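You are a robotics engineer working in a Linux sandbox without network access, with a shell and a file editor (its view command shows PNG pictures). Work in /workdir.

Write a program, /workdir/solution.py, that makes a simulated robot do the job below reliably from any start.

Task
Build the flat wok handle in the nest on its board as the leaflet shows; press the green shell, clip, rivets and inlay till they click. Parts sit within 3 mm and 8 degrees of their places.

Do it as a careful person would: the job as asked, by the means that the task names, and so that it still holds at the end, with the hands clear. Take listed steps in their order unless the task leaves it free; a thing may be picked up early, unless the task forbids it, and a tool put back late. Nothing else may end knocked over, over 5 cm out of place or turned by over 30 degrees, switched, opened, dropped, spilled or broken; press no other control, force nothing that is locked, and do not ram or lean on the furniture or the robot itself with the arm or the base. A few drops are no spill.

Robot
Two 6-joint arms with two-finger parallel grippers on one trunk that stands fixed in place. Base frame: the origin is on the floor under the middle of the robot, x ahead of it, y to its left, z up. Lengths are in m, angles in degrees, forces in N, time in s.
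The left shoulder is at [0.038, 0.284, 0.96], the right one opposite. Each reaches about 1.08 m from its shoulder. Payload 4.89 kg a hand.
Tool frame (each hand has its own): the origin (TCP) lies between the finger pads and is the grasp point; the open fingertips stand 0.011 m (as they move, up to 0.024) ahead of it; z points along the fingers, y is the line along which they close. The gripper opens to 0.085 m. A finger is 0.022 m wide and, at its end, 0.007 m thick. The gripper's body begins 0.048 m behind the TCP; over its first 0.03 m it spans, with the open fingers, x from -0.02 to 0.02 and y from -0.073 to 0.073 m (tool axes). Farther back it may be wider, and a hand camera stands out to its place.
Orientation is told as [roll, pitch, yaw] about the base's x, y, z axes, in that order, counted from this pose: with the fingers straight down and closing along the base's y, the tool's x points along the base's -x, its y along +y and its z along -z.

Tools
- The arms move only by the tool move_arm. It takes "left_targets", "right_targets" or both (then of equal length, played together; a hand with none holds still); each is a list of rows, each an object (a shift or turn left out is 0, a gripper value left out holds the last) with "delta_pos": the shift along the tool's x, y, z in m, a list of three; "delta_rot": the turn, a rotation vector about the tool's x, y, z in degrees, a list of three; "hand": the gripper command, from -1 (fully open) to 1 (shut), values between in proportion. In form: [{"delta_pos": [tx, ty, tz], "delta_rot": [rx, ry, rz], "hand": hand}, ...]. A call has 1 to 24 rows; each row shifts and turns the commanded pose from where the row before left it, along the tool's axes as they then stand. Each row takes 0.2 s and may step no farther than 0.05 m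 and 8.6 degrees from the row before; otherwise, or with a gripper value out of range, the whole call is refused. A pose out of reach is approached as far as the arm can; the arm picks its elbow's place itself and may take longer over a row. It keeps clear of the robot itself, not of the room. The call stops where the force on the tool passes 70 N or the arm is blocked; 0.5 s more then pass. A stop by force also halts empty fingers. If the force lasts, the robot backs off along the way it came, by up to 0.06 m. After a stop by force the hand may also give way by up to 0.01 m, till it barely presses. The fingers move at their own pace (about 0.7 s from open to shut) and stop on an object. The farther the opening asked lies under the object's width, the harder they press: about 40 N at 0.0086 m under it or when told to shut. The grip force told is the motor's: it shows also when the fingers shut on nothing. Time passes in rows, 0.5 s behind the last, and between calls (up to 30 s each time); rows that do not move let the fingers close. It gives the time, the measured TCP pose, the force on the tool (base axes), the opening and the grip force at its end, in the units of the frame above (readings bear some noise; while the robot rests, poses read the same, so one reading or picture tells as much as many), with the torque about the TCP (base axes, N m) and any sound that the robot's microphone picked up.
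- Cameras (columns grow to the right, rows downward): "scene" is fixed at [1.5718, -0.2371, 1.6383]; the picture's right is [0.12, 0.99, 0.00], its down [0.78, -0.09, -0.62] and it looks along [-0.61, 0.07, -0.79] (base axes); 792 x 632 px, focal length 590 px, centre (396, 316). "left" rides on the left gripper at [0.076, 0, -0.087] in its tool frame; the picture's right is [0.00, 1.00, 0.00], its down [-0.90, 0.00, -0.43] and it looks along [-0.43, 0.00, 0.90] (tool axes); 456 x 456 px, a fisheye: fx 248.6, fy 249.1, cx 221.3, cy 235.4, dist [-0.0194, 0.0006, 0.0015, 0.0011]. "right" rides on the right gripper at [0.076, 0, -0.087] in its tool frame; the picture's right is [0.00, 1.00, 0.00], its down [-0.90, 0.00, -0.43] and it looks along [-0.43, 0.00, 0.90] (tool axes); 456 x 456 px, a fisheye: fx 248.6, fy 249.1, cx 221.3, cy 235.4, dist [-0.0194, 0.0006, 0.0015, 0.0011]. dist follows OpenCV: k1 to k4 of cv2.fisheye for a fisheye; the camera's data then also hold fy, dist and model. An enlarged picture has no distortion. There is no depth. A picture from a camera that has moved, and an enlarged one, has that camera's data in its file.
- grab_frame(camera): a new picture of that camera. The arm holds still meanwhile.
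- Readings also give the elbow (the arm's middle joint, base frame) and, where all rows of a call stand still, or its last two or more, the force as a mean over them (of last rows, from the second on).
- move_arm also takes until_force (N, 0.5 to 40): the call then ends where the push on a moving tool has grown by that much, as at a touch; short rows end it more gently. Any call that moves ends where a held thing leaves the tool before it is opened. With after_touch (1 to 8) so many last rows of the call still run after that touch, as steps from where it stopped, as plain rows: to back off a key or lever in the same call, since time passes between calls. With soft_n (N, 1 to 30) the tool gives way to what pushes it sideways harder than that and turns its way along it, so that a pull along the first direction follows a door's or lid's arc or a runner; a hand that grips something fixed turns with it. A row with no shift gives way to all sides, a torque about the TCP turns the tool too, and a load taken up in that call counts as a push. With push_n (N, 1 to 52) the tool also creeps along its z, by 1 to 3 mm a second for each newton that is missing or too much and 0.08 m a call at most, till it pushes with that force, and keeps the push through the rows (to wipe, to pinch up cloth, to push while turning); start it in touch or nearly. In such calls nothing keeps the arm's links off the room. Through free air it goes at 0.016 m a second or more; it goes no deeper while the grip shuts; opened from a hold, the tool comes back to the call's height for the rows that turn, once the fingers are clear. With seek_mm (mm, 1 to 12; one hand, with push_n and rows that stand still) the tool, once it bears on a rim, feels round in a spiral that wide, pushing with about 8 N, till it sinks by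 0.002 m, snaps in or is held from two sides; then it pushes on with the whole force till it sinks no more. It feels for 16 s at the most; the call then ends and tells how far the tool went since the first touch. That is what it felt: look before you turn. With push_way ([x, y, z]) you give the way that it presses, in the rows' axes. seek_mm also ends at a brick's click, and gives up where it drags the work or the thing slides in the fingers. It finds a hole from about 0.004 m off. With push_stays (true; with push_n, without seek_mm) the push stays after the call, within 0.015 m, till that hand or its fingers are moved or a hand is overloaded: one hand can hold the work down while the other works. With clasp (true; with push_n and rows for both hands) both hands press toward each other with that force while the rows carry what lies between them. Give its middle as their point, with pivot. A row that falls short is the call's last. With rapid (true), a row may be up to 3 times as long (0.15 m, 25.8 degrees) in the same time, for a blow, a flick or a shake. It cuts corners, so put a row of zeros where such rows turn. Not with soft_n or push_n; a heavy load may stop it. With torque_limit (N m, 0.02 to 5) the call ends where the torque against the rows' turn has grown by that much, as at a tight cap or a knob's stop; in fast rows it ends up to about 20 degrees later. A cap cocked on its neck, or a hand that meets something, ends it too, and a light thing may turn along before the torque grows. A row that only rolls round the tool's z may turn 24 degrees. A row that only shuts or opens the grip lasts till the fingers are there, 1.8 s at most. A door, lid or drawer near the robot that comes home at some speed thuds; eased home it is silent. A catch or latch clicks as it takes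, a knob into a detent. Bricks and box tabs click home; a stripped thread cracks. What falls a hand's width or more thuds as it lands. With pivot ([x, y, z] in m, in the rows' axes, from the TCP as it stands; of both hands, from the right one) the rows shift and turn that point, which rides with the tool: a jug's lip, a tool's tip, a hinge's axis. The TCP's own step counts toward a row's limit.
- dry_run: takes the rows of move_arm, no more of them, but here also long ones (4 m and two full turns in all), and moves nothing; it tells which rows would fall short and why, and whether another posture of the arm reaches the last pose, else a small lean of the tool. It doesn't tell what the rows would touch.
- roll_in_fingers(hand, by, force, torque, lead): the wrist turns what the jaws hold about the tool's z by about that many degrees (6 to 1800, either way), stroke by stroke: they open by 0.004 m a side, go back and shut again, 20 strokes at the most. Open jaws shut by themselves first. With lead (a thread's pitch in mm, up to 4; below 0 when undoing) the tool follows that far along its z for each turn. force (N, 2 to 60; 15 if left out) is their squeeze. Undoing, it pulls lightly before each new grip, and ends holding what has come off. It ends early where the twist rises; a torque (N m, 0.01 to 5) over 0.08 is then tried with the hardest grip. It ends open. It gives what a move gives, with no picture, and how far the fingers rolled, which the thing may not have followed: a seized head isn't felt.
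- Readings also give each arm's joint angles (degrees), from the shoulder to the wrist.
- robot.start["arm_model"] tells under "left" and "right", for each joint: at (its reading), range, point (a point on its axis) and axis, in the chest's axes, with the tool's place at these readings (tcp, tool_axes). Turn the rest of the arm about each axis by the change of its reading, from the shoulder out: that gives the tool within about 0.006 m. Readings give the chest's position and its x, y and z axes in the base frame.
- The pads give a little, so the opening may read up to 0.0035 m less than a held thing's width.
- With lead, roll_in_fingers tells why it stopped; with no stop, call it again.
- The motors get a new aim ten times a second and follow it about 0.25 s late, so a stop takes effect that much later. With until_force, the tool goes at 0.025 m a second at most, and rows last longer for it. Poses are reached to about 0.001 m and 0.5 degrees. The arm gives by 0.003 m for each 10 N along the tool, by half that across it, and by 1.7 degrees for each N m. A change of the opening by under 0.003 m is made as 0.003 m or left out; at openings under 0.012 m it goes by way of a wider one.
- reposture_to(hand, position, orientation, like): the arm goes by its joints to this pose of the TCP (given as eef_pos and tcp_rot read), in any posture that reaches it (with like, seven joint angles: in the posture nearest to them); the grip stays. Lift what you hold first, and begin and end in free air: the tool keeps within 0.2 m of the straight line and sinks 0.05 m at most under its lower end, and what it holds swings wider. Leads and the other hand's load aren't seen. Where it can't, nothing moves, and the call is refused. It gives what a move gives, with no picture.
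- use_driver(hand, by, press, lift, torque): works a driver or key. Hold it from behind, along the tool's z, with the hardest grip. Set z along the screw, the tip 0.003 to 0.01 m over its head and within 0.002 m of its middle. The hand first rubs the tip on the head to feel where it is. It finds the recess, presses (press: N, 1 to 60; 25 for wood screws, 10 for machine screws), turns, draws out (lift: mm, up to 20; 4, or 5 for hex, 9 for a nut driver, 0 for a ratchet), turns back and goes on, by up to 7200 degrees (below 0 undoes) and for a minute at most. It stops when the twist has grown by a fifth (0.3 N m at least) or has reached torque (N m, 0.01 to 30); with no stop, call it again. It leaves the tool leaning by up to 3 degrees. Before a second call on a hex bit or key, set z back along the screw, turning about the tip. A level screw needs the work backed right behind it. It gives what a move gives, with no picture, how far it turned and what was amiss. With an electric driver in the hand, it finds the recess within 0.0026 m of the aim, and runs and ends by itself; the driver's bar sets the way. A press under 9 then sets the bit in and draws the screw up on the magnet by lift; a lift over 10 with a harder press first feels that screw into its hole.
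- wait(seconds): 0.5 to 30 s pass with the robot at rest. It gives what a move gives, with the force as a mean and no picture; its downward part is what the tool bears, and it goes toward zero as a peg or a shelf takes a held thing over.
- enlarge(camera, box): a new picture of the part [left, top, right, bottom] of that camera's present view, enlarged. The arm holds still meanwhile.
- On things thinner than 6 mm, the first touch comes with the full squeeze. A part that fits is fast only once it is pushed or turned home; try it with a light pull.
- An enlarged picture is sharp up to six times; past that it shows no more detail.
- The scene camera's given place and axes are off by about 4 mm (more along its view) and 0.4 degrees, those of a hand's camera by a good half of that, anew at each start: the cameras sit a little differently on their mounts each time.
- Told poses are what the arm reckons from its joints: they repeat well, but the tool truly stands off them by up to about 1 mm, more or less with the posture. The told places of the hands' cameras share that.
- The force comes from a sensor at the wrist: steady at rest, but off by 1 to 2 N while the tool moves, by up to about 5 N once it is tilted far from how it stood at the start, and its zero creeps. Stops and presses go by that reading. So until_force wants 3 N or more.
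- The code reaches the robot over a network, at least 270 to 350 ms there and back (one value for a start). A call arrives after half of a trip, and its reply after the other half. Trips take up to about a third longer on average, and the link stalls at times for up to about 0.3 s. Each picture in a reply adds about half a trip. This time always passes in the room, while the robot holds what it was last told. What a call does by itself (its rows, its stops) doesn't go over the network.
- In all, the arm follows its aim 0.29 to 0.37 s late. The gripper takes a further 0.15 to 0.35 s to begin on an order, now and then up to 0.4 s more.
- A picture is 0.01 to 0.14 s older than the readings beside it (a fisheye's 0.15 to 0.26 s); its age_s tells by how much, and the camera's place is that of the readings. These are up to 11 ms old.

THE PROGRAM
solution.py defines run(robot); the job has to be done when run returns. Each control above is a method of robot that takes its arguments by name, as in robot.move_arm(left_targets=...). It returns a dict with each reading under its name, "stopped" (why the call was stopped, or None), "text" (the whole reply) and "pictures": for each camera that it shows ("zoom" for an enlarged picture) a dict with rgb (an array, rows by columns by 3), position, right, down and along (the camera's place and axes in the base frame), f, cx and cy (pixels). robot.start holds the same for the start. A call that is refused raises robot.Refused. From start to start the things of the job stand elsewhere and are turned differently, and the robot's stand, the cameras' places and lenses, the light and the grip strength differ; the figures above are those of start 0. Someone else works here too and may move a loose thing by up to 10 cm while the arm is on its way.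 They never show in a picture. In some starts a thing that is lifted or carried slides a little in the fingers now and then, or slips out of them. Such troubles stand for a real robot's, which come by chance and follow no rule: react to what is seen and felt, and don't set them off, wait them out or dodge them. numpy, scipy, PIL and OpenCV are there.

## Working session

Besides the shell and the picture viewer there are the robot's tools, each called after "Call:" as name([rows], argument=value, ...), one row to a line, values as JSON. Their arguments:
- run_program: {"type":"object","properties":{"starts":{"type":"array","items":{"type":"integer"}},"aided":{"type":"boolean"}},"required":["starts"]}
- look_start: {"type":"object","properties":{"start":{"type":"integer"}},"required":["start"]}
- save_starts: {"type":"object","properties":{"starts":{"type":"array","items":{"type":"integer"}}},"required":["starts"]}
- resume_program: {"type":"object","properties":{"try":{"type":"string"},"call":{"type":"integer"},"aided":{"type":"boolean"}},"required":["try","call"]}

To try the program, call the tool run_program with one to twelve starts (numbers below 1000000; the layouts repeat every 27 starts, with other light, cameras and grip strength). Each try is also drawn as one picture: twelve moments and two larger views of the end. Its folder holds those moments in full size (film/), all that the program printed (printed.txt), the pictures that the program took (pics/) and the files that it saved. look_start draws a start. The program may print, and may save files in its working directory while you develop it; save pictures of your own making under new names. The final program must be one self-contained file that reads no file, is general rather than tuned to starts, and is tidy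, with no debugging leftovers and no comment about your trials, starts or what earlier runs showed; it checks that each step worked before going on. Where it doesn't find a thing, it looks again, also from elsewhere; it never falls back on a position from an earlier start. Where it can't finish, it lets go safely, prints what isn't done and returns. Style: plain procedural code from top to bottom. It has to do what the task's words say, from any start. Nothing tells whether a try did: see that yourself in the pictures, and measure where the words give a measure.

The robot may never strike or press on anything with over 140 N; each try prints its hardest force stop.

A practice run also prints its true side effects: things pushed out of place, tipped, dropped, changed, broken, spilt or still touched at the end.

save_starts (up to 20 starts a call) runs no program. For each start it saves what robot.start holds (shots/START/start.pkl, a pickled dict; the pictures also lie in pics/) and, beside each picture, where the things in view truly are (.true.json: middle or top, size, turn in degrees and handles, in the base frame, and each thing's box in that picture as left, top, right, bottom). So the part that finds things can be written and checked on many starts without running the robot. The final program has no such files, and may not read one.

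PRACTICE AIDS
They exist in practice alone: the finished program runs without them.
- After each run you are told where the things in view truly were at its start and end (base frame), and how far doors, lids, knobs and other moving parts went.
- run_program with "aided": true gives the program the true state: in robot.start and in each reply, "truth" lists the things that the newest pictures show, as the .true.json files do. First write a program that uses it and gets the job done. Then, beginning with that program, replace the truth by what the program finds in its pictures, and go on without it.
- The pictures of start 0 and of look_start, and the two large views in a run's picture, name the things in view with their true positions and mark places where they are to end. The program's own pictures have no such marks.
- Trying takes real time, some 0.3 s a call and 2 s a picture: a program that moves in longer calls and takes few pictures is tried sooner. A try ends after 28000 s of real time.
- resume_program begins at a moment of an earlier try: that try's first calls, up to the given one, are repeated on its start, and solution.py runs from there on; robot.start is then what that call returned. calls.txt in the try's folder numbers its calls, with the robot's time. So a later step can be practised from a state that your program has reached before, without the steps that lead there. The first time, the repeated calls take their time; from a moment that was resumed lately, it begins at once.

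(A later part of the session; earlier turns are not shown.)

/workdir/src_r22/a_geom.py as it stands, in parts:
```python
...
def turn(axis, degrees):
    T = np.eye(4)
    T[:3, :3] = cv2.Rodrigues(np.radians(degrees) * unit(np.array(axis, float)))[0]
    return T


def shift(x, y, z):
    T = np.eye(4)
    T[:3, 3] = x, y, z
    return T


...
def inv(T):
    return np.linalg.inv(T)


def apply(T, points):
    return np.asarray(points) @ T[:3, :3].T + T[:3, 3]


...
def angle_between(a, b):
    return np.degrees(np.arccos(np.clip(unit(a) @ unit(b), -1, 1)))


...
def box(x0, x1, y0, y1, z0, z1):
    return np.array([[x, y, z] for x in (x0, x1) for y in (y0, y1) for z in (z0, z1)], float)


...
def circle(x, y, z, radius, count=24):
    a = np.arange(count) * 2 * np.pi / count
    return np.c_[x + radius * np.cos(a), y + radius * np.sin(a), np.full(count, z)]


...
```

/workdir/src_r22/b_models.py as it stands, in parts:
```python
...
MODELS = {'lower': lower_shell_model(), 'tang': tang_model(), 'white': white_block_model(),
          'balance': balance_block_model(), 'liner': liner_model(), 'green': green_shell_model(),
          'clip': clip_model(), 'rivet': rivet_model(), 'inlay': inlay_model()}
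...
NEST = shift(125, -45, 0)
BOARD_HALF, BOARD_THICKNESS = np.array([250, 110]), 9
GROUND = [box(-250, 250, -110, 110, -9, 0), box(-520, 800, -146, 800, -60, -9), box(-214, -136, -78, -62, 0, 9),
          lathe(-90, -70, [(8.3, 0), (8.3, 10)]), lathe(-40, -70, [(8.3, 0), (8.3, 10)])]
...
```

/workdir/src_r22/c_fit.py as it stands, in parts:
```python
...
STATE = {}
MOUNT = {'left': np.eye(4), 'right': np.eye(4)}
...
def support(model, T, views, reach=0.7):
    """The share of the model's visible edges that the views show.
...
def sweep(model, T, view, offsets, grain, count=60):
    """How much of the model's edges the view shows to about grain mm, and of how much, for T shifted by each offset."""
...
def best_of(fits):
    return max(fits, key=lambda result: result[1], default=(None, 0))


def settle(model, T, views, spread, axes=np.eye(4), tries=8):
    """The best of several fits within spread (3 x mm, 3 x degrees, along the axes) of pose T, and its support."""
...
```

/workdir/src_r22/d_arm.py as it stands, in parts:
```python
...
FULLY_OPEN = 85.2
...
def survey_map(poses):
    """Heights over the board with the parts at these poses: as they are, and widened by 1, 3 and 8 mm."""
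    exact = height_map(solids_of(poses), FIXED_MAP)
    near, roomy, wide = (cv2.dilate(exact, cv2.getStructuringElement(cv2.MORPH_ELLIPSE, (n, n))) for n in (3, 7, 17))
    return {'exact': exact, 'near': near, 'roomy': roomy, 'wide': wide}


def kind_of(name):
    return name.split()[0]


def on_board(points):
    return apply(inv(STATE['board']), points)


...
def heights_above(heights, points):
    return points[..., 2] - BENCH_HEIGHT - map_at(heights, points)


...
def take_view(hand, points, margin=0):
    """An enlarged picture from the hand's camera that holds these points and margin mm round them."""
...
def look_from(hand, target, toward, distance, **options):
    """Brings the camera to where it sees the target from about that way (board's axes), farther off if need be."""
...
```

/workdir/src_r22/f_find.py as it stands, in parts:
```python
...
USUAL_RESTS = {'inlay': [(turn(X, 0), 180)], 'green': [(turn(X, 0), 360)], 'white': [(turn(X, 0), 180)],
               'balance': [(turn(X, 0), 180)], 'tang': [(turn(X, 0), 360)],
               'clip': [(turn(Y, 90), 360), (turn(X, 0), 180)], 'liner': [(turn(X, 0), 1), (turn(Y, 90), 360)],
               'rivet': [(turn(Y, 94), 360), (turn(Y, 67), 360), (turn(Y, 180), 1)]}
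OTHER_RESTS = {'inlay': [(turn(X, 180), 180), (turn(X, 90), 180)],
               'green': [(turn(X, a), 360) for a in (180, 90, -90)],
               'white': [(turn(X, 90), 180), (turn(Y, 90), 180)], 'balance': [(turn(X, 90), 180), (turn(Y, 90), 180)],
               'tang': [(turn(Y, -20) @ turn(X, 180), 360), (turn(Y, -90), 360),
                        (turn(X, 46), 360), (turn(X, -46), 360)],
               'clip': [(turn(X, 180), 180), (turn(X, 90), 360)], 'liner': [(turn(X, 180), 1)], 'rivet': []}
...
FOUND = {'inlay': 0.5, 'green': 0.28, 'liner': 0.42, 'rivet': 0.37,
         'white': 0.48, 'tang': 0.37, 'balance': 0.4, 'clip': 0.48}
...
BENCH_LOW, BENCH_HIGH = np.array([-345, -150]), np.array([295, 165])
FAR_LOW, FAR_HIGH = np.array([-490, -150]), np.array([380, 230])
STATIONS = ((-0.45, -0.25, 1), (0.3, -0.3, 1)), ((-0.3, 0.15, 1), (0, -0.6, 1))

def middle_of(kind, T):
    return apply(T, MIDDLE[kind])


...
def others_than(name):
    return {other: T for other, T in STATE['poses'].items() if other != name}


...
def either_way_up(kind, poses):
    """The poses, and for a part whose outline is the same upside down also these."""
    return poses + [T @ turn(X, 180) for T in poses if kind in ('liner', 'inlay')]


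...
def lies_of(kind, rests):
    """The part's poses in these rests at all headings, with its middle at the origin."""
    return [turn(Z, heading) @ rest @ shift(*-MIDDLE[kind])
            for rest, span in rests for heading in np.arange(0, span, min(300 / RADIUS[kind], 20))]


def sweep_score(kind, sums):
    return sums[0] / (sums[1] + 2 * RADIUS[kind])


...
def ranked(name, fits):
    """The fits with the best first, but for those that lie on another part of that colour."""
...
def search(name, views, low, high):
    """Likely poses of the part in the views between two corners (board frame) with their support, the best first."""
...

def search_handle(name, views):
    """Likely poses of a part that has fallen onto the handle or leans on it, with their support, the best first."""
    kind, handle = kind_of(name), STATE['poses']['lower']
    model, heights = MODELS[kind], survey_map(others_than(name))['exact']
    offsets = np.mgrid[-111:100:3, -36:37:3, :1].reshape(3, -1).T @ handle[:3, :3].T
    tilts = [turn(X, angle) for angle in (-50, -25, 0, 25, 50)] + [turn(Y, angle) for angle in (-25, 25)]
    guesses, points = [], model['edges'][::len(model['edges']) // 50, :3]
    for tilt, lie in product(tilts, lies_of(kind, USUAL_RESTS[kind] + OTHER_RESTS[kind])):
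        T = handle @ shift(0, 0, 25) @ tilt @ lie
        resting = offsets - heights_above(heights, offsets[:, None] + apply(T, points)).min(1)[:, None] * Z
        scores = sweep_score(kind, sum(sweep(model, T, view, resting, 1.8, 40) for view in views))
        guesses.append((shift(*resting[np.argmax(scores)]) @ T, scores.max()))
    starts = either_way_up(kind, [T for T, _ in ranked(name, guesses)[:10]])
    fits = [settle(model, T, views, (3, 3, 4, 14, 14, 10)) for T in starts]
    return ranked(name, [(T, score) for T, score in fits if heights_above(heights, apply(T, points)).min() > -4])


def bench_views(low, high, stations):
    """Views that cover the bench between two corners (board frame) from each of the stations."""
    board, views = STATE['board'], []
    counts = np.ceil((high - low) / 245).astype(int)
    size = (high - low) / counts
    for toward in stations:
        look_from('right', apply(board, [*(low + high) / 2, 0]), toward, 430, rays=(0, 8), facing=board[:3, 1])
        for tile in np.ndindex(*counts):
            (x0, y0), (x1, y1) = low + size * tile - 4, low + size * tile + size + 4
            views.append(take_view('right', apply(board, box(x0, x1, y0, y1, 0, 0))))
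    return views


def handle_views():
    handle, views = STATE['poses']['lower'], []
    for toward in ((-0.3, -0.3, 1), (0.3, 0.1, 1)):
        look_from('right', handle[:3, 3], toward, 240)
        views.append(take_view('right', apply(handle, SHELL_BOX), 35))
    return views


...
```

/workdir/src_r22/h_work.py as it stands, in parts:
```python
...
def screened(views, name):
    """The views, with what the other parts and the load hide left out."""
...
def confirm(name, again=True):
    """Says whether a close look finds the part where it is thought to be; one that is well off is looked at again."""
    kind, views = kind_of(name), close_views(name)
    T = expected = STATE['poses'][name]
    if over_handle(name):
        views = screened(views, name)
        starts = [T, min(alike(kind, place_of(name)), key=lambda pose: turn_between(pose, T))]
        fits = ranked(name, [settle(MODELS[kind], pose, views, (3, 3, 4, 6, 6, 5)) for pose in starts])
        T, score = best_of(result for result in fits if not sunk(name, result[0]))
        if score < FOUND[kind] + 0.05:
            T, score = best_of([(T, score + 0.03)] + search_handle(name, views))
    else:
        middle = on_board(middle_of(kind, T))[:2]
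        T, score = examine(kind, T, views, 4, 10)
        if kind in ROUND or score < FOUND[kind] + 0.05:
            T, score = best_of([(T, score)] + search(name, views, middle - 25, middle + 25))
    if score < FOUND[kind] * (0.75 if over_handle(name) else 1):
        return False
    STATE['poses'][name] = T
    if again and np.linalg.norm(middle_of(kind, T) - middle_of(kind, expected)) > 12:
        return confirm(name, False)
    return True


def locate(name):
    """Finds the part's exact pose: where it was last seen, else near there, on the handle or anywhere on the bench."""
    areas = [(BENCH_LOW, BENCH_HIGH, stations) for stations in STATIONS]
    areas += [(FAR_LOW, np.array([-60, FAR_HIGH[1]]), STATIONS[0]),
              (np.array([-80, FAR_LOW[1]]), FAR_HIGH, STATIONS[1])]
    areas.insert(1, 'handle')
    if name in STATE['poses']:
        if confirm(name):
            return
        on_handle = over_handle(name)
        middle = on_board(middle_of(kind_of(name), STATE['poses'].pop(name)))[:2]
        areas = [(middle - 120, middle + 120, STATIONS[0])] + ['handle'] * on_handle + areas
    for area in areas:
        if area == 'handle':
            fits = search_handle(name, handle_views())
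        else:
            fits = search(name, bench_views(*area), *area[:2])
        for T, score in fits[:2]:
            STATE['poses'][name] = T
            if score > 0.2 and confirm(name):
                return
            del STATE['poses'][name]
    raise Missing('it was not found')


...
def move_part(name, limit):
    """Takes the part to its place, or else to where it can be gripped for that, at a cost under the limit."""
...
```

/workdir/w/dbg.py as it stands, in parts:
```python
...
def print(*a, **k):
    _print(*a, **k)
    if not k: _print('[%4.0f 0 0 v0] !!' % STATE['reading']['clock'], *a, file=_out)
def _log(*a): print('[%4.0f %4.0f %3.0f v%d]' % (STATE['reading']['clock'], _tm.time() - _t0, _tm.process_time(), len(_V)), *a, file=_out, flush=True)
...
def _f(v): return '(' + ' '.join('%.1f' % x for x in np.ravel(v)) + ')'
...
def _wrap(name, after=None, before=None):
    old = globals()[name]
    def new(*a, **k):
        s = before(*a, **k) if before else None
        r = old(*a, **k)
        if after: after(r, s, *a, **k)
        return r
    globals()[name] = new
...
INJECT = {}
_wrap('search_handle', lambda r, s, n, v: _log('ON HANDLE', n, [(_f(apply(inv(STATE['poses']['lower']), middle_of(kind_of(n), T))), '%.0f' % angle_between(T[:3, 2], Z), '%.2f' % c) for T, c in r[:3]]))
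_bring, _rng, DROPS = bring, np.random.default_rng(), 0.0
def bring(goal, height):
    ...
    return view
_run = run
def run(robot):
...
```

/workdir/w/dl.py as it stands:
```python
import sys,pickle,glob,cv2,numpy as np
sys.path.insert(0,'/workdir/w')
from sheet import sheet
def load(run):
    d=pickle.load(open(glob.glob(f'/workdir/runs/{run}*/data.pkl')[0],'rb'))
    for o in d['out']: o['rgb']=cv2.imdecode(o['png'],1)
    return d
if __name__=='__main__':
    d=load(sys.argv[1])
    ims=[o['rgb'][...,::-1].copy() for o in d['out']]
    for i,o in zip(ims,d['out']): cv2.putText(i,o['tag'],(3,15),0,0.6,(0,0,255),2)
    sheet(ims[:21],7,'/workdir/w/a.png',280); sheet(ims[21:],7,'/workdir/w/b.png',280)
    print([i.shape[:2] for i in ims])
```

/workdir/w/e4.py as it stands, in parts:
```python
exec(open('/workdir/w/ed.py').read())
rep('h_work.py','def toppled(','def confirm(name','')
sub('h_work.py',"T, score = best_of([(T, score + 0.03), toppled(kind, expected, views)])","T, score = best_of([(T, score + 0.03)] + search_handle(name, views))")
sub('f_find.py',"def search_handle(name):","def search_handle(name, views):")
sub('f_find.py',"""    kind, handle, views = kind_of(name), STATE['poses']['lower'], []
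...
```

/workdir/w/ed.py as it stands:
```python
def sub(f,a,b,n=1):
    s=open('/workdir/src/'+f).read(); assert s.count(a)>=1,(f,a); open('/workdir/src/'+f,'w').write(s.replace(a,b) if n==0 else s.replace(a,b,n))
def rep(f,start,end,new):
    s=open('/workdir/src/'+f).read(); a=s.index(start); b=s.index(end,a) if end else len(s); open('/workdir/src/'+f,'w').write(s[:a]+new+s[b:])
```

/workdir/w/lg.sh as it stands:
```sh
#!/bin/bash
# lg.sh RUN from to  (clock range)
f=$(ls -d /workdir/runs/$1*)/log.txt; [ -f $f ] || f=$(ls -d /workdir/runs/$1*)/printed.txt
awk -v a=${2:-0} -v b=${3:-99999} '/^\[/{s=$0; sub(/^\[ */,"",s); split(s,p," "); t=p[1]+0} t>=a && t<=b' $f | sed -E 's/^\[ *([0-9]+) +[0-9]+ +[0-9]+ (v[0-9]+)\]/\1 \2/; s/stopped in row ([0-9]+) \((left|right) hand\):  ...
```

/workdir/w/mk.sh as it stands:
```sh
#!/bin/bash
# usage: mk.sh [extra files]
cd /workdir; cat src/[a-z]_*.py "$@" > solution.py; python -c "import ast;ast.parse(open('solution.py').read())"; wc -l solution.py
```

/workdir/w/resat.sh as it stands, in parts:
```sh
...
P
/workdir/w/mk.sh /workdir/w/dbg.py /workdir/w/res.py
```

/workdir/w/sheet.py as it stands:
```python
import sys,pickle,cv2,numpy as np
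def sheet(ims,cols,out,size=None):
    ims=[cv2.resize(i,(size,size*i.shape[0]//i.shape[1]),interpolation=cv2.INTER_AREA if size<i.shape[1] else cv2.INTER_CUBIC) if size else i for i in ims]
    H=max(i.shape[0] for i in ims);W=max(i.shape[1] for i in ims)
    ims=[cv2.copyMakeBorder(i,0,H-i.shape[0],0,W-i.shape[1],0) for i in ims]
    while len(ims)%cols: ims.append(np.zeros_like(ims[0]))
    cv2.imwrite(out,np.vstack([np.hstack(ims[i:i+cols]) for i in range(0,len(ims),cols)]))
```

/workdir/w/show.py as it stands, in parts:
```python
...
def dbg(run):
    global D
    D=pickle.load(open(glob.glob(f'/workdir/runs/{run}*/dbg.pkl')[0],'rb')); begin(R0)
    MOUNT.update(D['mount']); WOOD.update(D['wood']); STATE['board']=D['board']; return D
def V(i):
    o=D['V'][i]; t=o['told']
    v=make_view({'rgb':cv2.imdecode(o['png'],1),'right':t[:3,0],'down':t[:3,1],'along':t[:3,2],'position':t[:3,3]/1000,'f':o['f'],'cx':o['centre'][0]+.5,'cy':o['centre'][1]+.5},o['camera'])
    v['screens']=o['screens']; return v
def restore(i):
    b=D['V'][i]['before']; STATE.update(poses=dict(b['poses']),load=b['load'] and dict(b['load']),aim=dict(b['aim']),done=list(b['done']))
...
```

View /workdir/w/a.png

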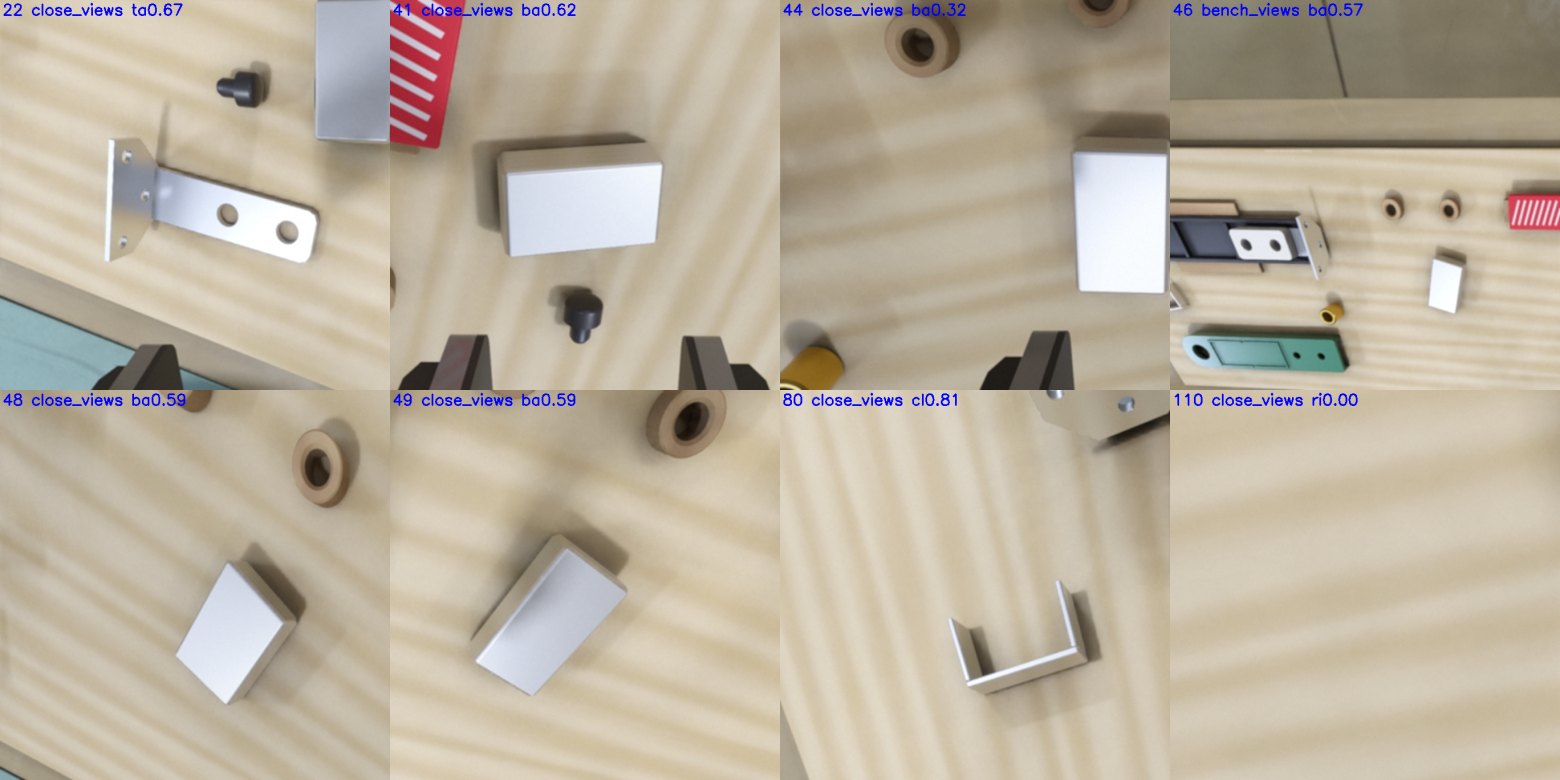

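```bash
cd /workdir && cat w/env.py; ls runs/023_start305/film/../ | head; python - <<'P'
import cv2
im=cv2.imread('/workdir/runs/023_start305/film/11_915s.png'); print(im.shape)
P
cat > w/t29.py <<'P'
exec(open('/workdir/w/show.py').read().split("if __name__")[0])
D=dbg('023_start305'); B=D['board']
p=np.array([523,461,756.]); print(on_board(p))
for i in range(len(D['V'])):
    o=D['V'][i]; q=apply(inv(o['told']@MOUNT[o['camera']]),p); px=q[:2]/q[2]*o['f']+o['centre']
    if q[2]>0 and (px>0).all() and (px<2*o['centre']).all(): print(i,o['by'],px.round(),end='; ')
P
python w/t29.py
```

```text
import os; os.environ['OMP_NUM_THREADS']='1'; os.environ['OPENBLAS_NUM_THREADS']='1'
import sys,glob,pickle,time
sys.path.insert(0,'/workdir/w')
from dl import load
from sheet import sheet
for _f in sorted(glob.glob('/workdir/src/[a-z]_*.py')): exec(compile(open(_f).read(),_f,'exec'))
cv2.setNumThreads(1)
np.set_printoptions(precision=2,suppress=True,linewidth=200)
RUNS=[r.split('/')[3] for r in sorted(glob.glob('/workdir/runs/0[01][089]_start*/data.pkl'))]
class R0: start=pickle.load(open('/workdir/shots/0/start.pkl','rb'))
def views(d,tag,hand=None):
    out=[]
    for o in d['out']:
        if o['tag'].startswith(tag) and hand in(None,o['hand']):
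            v=make_view(dict(o['pic'],rgb=o['rgb']),o['hand']); v['screens']=o['screens']; v['o']=o; out.append(v)
    return out
def overlay(v,items,scale=2,col=(255,0,0)):
    im=cv2.resize(np.clip(v['rgb'],0,255).astype(np.uint8)[...,::-1].copy(),None,fx=scale,fy=scale,interpolation=cv2.INTER_CUBIC)
    for m,T in items:
        m=MODELS[m] if isinstance(m,str) else m
        for p in draw_edges(m,T,v)['pixels']:
            q=(p+0.5)*scale-0.5; cv2.circle(im,(int(round(q[0])),int(round(q[1]))),1 if scale>1.5 else 0,col[::-1],-1)
    return im
def yaw(T): return np.degrees(np.arctan2(T[1,0],T[0,0]))
calls.txt
dbg.pkl
film
film.png
log.txt
pics
printed.txt
solution.py
(400, 640, 3)
[-501.28  183.85   -3.  ]
12 bench_views [883. 636.]; 14 bench_views [1063.  617.]; 15 bench_views [1536.  474.]; 46 bench_views [771. 541.]; 48 close_views [726. 875.]; 88 close_views [443. 753.]; 112 bench_views [735. 518.]; 116 bench_views [878. 632.]; 118 bench_views [1046.  613.]; 119 bench_views [1539.  476.]; 148 bench_views [378. 571.]; 149 bench_views [423. 327.]; 150 bench_views [697. 579.]; 151 bench_views [768. 356.]; 154 bench_views [652. 560.]; 155 bench_views [751. 266.]; 166 bench_views [884. 635.]; 168 bench_views [1055.  616.]; 169 bench_views [1532.  477.]; 202 bench_views [382. 569.]; 203 bench_views [424. 325.]; 204 bench_views [698. 576.]; 205 bench_views [766. 354.]; 208 bench_views [651. 559.]; 209 bench_views [751. 267.]; 222 bench_views [882. 638.]; 224 bench_views [1054.  618.]; 225 bench_views [1528.  480.]; 234 bench_views [879. 638.]; 236 bench_views [1050.  618.]; 237 bench_views [1533.  481.]; 268 bench_views [382. 571.]; 269 bench_views [424. 324.]; 270 bench_views [694. 574.]; 271 bench_views [767. 352.]; 274 bench_views [652. 561.]; 275 bench_views [752. 268.];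 
```

View /workdir/runs/023_start305/film/11_915s.png

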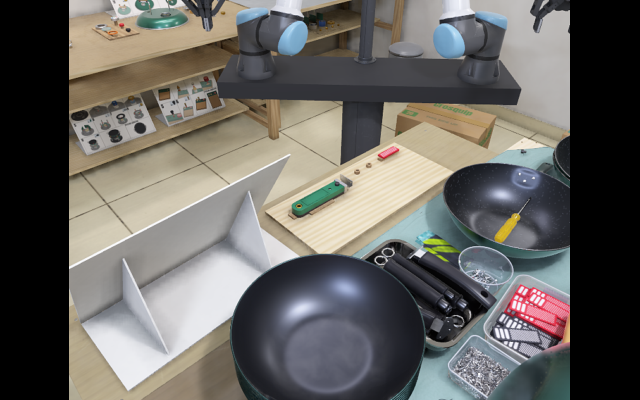

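```bash
cd /workdir && python w/show.py 023_start305 148,149,151,154,155,156 520 raw; python - <<'P'
import pickle
D=pickle.load(open('/workdir/runs/023_start305/dbg.pkl','rb'))
print([(i,D['V'][i]['by'][:5]) for i in range(140,180)])
P
```

```text
[(140, 'bench'), (141, 'bench'), (142, 'bench'), (143, 'bench'), (144, 'bench'), (145, 'bench'), (146, 'bench'), (147, 'bench'), (148, 'bench'), (149, 'bench'), (150, 'bench'), (151, 'bench'), (152, 'bench'), (153, 'bench'), (154, 'bench'), (155, 'bench'), (156, 'bench'), (157, 'bench'), (158, 'bench'), (159, 'bench'), (160, 'bench'), (161, 'bench'), (162, 'bench'), (163, 'bench'), (164, 'bench'), (165, 'bench'), (166, 'bench'), (167, 'bench'), (168, 'bench'), (169, 'bench'), (170, 'bench'), (171, 'bench'), (172, 'bench'), (173, 'bench'), (174, 'bench'), (175, 'bench'), (176, 'handl'), (177, 'handl'), (178, 'close'), (179, 'close')]
```

View /workdir/w/a.png

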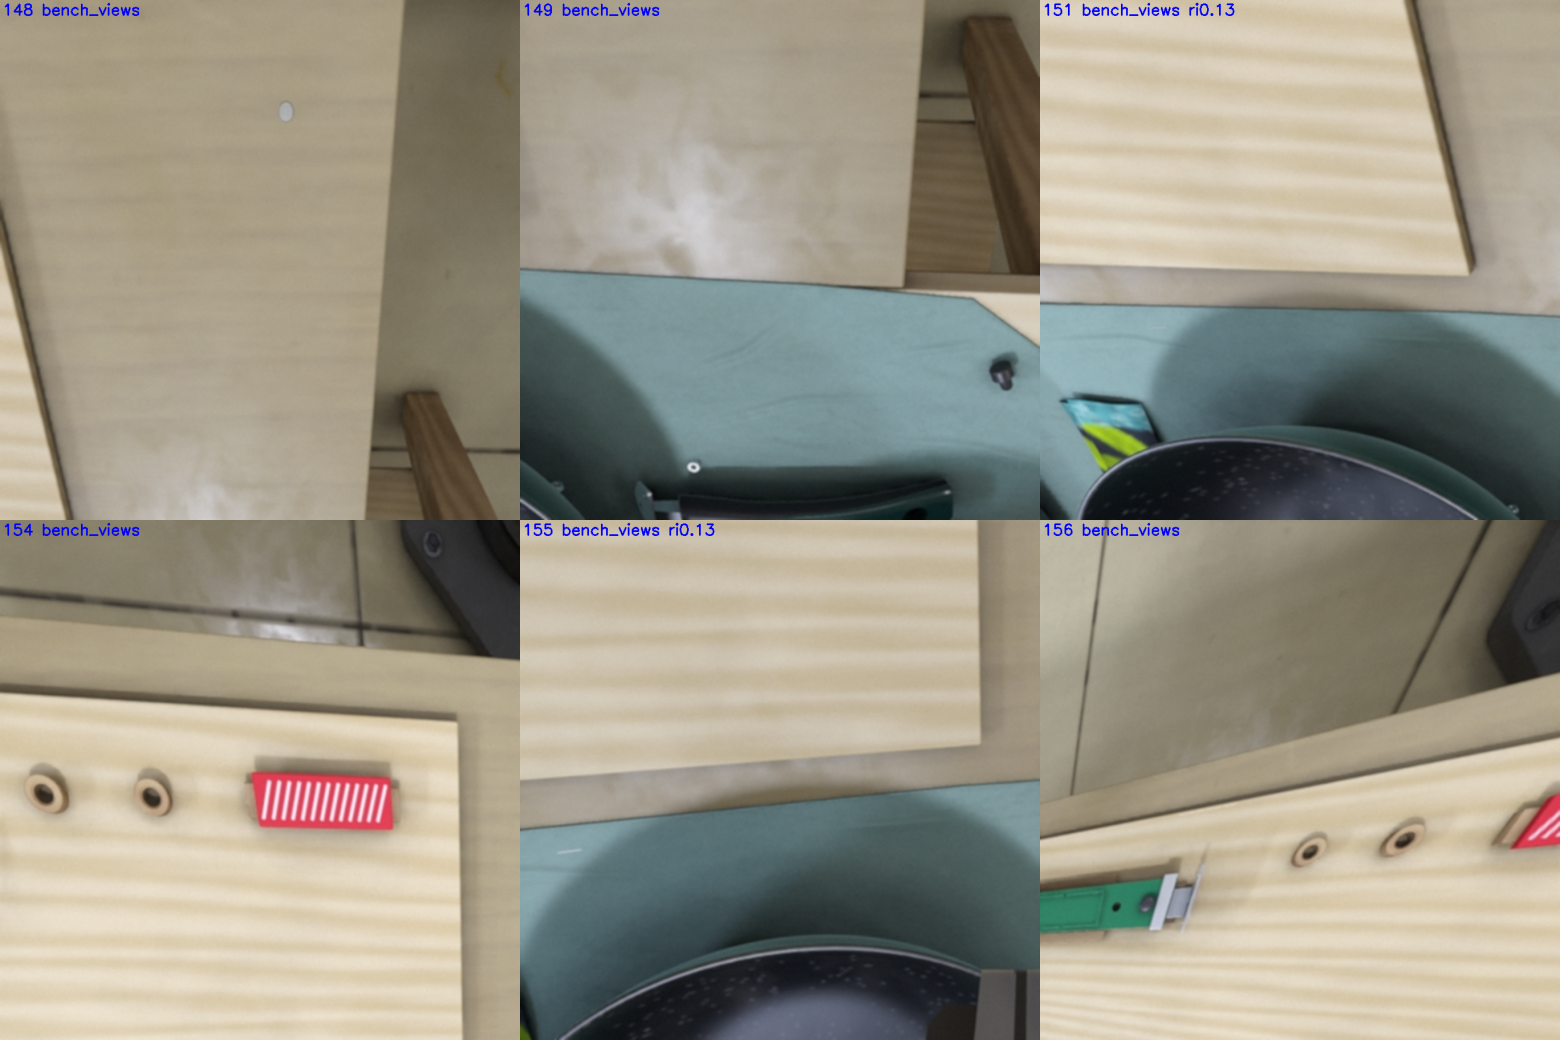

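```bash
cd /workdir && W=200 w/lg.sh 023_start303 540 860 | grep -v "creep left 0 F"; for s in 302 303 306 308; do echo == $s; W=200 w/lg.sh 023_start$s 60 2000 | grep -B4 BOARD; done
```

```text
541 v98     > {'push_n': 24} None ['heard: snap'] F (-2.3 0.7 25.1)
542 v98 press rivet 1 True
547 v102   whole   handle 0.46 (-0.3 -0.4) 0.10
547 v102    handle 0.52 (0.2 0) 04
547 v102 confirm rivet 1 True 0.51 misfit (0.6 0.3 1.9)(-0.6 -0.1 0.3)
547 v102 DONE rivet 1
554 v104 confirm rivet 2 True 0.68 (80.0 101.3 6.5) tilt 94
554 v104 plan rivet 2 16 0 left cost 2.1 w 12+7.0/7.0 lean 4>22 grip (-6.9 0 20.9)
581 v105   picked gap 12.2 seen 0.66 off (0 0.5 -0.1)
583 v106   load (6.4 6.8 6.8) moved (-0.7 0 -0.1) (0 0 0) 
596 v108 confirm rivet 2 True 0.68 (-12.4 -5.3 5.4) tilt 67
596 v108 plan rivet 2 24 0 right cost 4.7 w 12+7.0/7.0 lean 7>60 grip (-10.5 0 23.4)
620 v109   picked gap 11.9 seen 0.69 off (0.1 -0.8 0.2)
628 v110   load (4.6 5.7 5.7) moved (-0.4 0 -4.1) (0.0 0.2 0) SLID
628 v110    handle 0.53 (-0.5 0.1) 03
630 v111   load (4.1 4.1 4.3) moved (0.0 0 0) (0.0 0 0) 
630 v111    handle 0.60 (0.2 -1.0) 0.12
635 v111     > touch[] F (-0.4 -0.7 1.3)
635 v111   creep left 5.9 F (-0.4 -0.7 1.3) gap 11.9
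653 v111     > {'push_n': 9, 'seek_mm': 3} None ['the right tool went since the first touch: [0.0004, 0021, 0003]'] F (4.9 3.1 6.9)
653 v111   seek moved (1.6 -1.2 -0.2) 
656 v112   load (3.9 4.2 4.3) moved (-0.1 0 0) (0 0 0) 
656 v112    handle 0.61 (1.0 -0.4) 08
658 v113   load (4.0 4.1 4.1) moved (-0.4 0 0) (0 0 0) 
658 v113    handle 0.62 (0.2 0.2) 0.11
662 v113     > touch[] F (-0.1 -0.8 0.9)
662 v113   creep left 5.4 F (-0.1 -0.8 0.9) gap 11.9
680 v113     > {'push_n': 9, 'seek_mm': 3} None ['the right tool went since the first touch: [0.0002, 0024, 0001]'] F (1.5 5.1 7.0)
680 v113   seek moved (1.8 -1.4 -0.5) 
683 v114   load (3.9 3.9 4.0) moved (-0.3 0 0) (0 0 0) 
683 v114 BOARD (747.0 41.6 759.0)
683 v114    handle 0.55 (1.2 -1.2) 0.34
685 v115   load (4.3 4.4 4.4) moved (-0.4 0 0) (0.0 0 0) 
685 v115    handle 0.63 (0.7 -0.3) 02
690 v115     > touch[] F (0.5 -0.3 1.3)
690 v115   creep left 5.3 F (0.5 -0.3 1.3) gap 11.9
708 v115     > {'push_n': 9, 'seek_mm': 3} None ['the right tool went since the first touch: [0018, 0004, 0002]'] F (3.2 -5.9 7.8)
708 v115   seek moved (-1.1 -1.5 -0.7) 
711 v116   load (4.0 4.2 4.3) moved (-0.4 0 0) (0.0 0 0) 
711 v116    handle 0.51 (-0.8 -0.4) 04
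713 v117   load (3.8 3.9 3.9) moved (-0.5 0 0) (0 0 0) 
713 v117    handle 0.58 (0.5 -1.2) 05
717 v117     > touch[] F (0.2 -0.6 0.1)
717 v117   creep left 11.8 F (0.2 -0.6 0.1) gap 11.9
722 v117     > {'push_n': 9, 'seek_mm': 3} stopped in row 2 (right hand): it sank and bears again, or i ['the right tool went since the first touch: [0002, 0014, 0067]'] F (0.0 -1.0 0.9)
724 v117     > touch[] F (-0.1 -0.8 1.0)
724 v117   creep left 5.0 F (-0.1 -0.8 1.0) gap 11.9
724 v117   seek moved (-1.7 0.7 -6.9) 
727 v118   load (4.2 4.3 4.3) moved (-0.5 0 0) (0 0 0) 
727 v118    handle 0.61 (0.1 -0.4) 05
731 v118     > touch[] F (-0.2 -1.3 1.3)
731 v118   creep left 5.1 F (-0.2 -1.3 1.3) gap 11.9
749 v118     > {'push_n': 9, 'seek_mm': 3} None ['the right tool went since the first touch: [0.0002, 0025, 0]'] F (1.8 4.7 6.8)
749 v118   seek moved (1.8 -1.5 -0.3) 
750 v0 !! The second rivet: it does not go into its place.
762 v118     > touch[] F (0.2 -0.5 1.4)
762 v118   creep left -0.3 F (0.2 -0.5 1.4) gap 11.9
770 v120 confirm rivet 2 True 0.70 (-12.3 -6.2 5.4) tilt 67
770 v120 plan rivet 2 24 0 right cost 4.0 w 12+7.0/7.0 lean 7>60 grip (-10.5 0 23.4)
783 v121   picked gap 12.2 seen 0.68 off (0.2 -0.4 0.1)
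791 v122   load (5.6 6.4 6.2) moved (-0.2 0 0) (0 0 0) 
791 v122 BOARD (745.2 38.1 759.0)
791 v122    handle 0.63 (0.9 -0.8) 0.22
793 v123   load (4.5 4.8 4.7) moved (0.4 0.1 0) (0.0 0 0) 
793 v123    handle 0.62 (0.6 0.3) 05
798 v123     > touch[] F (0.1 -1.5 0.8)
798 v123   creep left 2.5 F (0.1 -1.5 0.8) gap 12.2
807 v127   whole   handle 0.50 (0.0 0.9) -0.15
807 v127    handle 0.56 (0 -0.1) 06
807 v127 confirm rivet 2 True 0.51 misfit (0.5 1.8 1.3)(-0.1 -0.5 1.8)
817 v127     > touch[] F (0.3 0.1 1.4)
817 v127   creep left 4.4 F (0.3 0.1 1.4) gap 0
820 v127     > {'push_n': 24} None ['heard: snap'] F (-3.1 -0.6 26.7)
821 v127 press rivet 2 True
826 v131   whole   handle 0.49 (0.2 0.1) 0.11
826 v131    handle 0.57 (-0.6 0.2) -0.10
826 v131 confirm rivet 2 True 0.51 misfit (0.7 0.3 2.4)(0.6 -0.1 0.3)
826 v131 DONE rivet 2
834 v133 confirm inlay True 0.93 (-175.2 -63.7 11.5) tilt 0
834 v133 plan inlay 2 0 right cost 2.4 w 24+7.0/7.0 lean 0>0 grip (0 0 22.5)
850 v134   picked gap 23.1 seen 0.97 off (-0.3 -0.1 0.4)
856 v135   load (8.3 8.7 8.7) moved (0.1 0 0.1) (0.0 0.4 0.1) 
856 v135    handle 0.82 (0.5 -0.2) 0.13
858 v136   load (9.6 9.6 9.7) moved (0.1 0 0) (0.0 0.4 -0.1) 
858 v136    handle 0.84 (0.2 -0.5) 02
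== 302
716 v126    handle 0.85 (0.2 0) 0.12
719 v127   load (9.2 9.7 9.7) moved (0.1 0 -0.1) (0 -0.7 0.1) 
719 v127    handle 0.86 (-0.1 0) 03
723 v127   creep left 0 F (-0.3 0.5 3.8) gap 23.9
731 v131 BOARD (817.7 -91.3 759.0)
== 303
662 v113   creep left 5.4 F (-0.1 -0.8 0.9) gap 11.9
680 v113     > {'push_n': 9, 'seek_mm': 3} None ['the right tool went since the first touch: [0.0002, 0024, 0001]'] F (1.5 5.1 7.0)
680 v113   seek moved (1.8 -1.4 -0.5) 
683 v114   load (3.9 3.9 4.0) moved (-0.3 0 0) (0 0 0) 
683 v114 BOARD (747.0 41.6 759.0)
--
770 v120 plan rivet 2 24 0 right cost 4.0 w 12+7.0/7.0 lean 7>60 grip (-10.5 0 23.4)
780 v121   creep left 0 F (-0.4 -0.1 0.2) gap 25.5
783 v121   picked gap 12.2 seen 0.68 off (0.2 -0.4 0.1)
791 v122   load (5.6 6.4 6.2) moved (-0.2 0 0) (0 0 0) 
791 v122 BOARD (745.2 38.1 759.0)
== 306
== 308
```

```bash
cd /workdir && python - <<'P'
exec(open('w/ed.py').read())
rep('f_find.py','def search_handle','def bench_views','''def search_heap(name, views, low, high):
    """Likely poses, the best first, of a part that lies on or leans against things between two corners of the board."""
    kind, board = kind_of(name), STATE['board']
    model, heights = MODELS[kind], survey_map(others_than(name))['exact']
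    centre, (x, y) = np.r_[(low + high) / 2, 25], (high - low) / 2
    offsets = np.mgrid[-x:x + 1:3, -y:y + 1:3, :1].reshape(3, -1).T @ board[:3, :3].T
    tilts = [np.eye(4)] + [turn(axis, angle) for axis in circle(0, 0, 0, 1, 8) for angle in (24, 48)]
    guesses, points = [], model['edges'][::len(model['edges']) // 50, :3]
    for tilt, lie in product(tilts, lies_of(kind, USUAL_RESTS[kind] + OTHER_RESTS[kind])):
        T = board @ shift(*centre) @ tilt @ lie
        resting = offsets - heights_above(heights, offsets[:, None] + apply(T, points)).min(1)[:, None] * Z
        scores = sweep_score(kind, sum(sweep(model, T, view, resting, 1.8, 40) for view in views))
        guesses.append((shift(*resting[np.argmax(scores)]) @ T, scores.max()))
    starts = either_way_up(kind, [T for T, _ in ranked(name, guesses)[:10]])
    fits = [settle(model, T, views, (3, 3, 4, 14, 14, 10)) for T in starts]
    return ranked(name, [(T, score) for T, score in fits if heights_above(heights, apply(T, points)).min() > -4])


''')
sub('f_find.py','''FAR_LOW, FAR_HIGH = np.array([-490, -150]), np.array([380, 230])
''','''FAR_LOW, FAR_HIGH = np.array([-620, -150]), np.array([380, 260])
ROUND_HANDLE = NEST[:2, 3] - [111, 36], NEST[:2, 3] + [99, 36]
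''')
sub('f_find.py','''    board, views = STATE['board'], []
    counts''','''    board, views = STATE['board'], []
    centre = apply(board, [*(low + high) / 2, 0])
    hand = 'left' if centre[1] > 150 else 'right'
    counts''')
sub('f_find.py',"look_from('right', apply(board, [*(low + high) / 2, 0]), toward, 430,","look_from(hand, centre, toward, 430,")
sub('f_find.py',"views.append(take_view('right', apply(board, box(x0","views.append(take_view(hand, apply(board, box(x0")
sub('h_work.py',"search_handle(name, views))","search_heap(name, views, *ROUND_HANDLE))")
sub('h_work.py',"search_handle(name, handle_views())","search_heap(name, handle_views(), *ROUND_HANDLE)")
sub('h_work.py','''            T, score = best_of([(T, score)] + search(name, views, middle - 25, middle + 25))
''','''            T, score = best_of([(T, score)] + search(name, views, middle - 25, middle + 25))
        if 0.15 < score < FOUND[kind] + 0.05:
            middle = on_board(middle_of(kind, T))[:2]
            leaning = search_heap(name, screened(views, name), middle - 18, middle + 18)
            T, score = best_of([(T, score)] + [(pose, seen - 0.04) for pose, seen in leaning])
''')
sub('h_work.py','''    areas += [(FAR_LOW, np.array([-60, FAR_HIGH[1]]), STATIONS[0]),
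              (np.array([-80, FAR_LOW[1]]), FAR_HIGH, STATIONS[1])]
''','''    areas += [(np.array([x0, FAR_LOW[1]]), np.array([x1, FAR_HIGH[1]]), STATIONS[x0 > -100])
              for x0, x1 in ((-430, -60), (-80, FAR_HIGH[0]), (FAR_LOW[0], -400))]
''')
sub('b_models.py',"box(-520, 800, -146, 800, -60, -9)","box(-700, 800, -146, 800, -60, -9)")
s=open('w/dbg.py').read()
s=s.replace("_wrap('search_handle', lambda r, s, n, v: _log('ON HANDLE', n, [(_f(apply(inv(STATE['poses']['lower']), middle_of(kind_of(n), T)))","_wrap('search_heap', lambda r, s, n, v, lo, hi: _log('HEAP', n, [(_f(on_board(middle_of(kind_of(n), T)))")
open('w/dbg.py','w').write(s)
P
cat > w/t30.py <<'P'
exec(open('/workdir/w/show.py').read().split("if __name__")[0])
D=dbg('023_start301')
for a in (119,123,157):
    restore(a); print(D['V'][a]['by'],D['V'][a+1]['by'])
    close_views=lambda n:[V(a),V(a+1)]; t=time.time()
    print(confirm('inlay',False), time.time()-t); T=STATE['poses']['inlay']; print(on_board(T[:3,3]),angle_between(T[:3,2],Z),support(MODELS['inlay'],T,close_views(0)))
STATE.update(busy='right',tried=[],detour=np.inf)
def pick_up(n,p):
    print({k:p[k] for k in('cost','hand','width','opening','rank')},'tilt %.0f lean %.0f>%.0f'%(angle_between(p['to'][:3,2],Z),angle_between((p['from']@p['grip'])[:3,2],-Z),angle_between((p['to']@p['grip'])[:3,2],-Z)),on_board(p['to'][:3,3])); STATE['poses'][n]=p['to']
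set_down=insert=lambda *a:0; drag=lambda n:print('drag')
move_part('inlay',32)
D=dbg('023_start305'); restore(148); STATE['poses'].pop('rivet 2',0)
vs=[V(i) for i in range(148,156)]
fits=search('rivet 2',vs,np.array([-620,-150]),np.array([-400,260])); print([(on_board(T[:3,3]),s) for T,s in fits])
STATE['poses']['rivet 2']=fits[0][0]; STATE.update(busy='right',tried=[],detour=np.inf); move_part('rivet 2',32)
P
python w/t30.py
```

```text
close_views close_views
True 11.177645921707153
[-31.99 -58.68   9.67] 38.220797056610714 0.8432345354864836
close_views close_views
True 12.088678359985352
[-31.89 -58.59   9.79] 38.16817968327123 0.7456695749525029
close_views close_views
True 13.281111478805542
[-31.89 -58.75  10.12] 38.147640426870026 0.7301963349093672
{'cost': np.float64(9.497048351846868), 'hand': 'right', 'width': 70, 'opening': np.float64(84.0), 'rank': -1} tilt 0 lean 8>30 [139.08 -45.01  26.4 ]
[(array([-502.41,  185.79,   -2.54]), np.float64(0.5080506603933281))]
{'cost': np.float64(2.434809491608634), 'hand': 'right', 'width': 12, 'opening': np.float64(26.0), 'rank': 0} tilt 68 lean 34>8 [-11.65  -5.     5.56]
```

```bash
cd /workdir && python - <<'P'
s=open('w/dbg.py').read()
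a=s.index("_bring, _rng, DROPS"); b=s.index("_run = run")
s=s[:a]+'''_send, _rng, _dropped, DROPS = send, np.random.default_rng(), [], 0.55
def send(hand, rows, **o):
    L = STATE['load']
    if L and not L['lost'] and not o and len(rows) > 2 and _tb.extract_stack()[-3].name == 'travel' and _tb.extract_stack()[-4].name != 'put_back' and _dropped.count(L['name']) < 1 and _rng.random() < DROPS:
        _dropped.append(L['name']); k = int(_rng.integers(0, len(rows) - 1)); _log('DROP', L['name'], k, len(rows))
        STATE['opening'][hand] = min(L['width'] + 8, FULLY_OPEN); rows = rows[:k + 3]
        rows[k]['hand'] = 1 - 2 * STATE['opening'][hand] / FULLY_OPEN
        r = _send(hand, rows); r['stopped'] = 'dropped on purpose'; L['lost'] = True
        return r
    return _send(hand, rows, **o)
'''+s[b:]
open('w/dbg.py','w').write(s)
P
awk 'length>120' src/*.py; w/mk.sh w/dbg.py
```

```text
2065 solution.py
```

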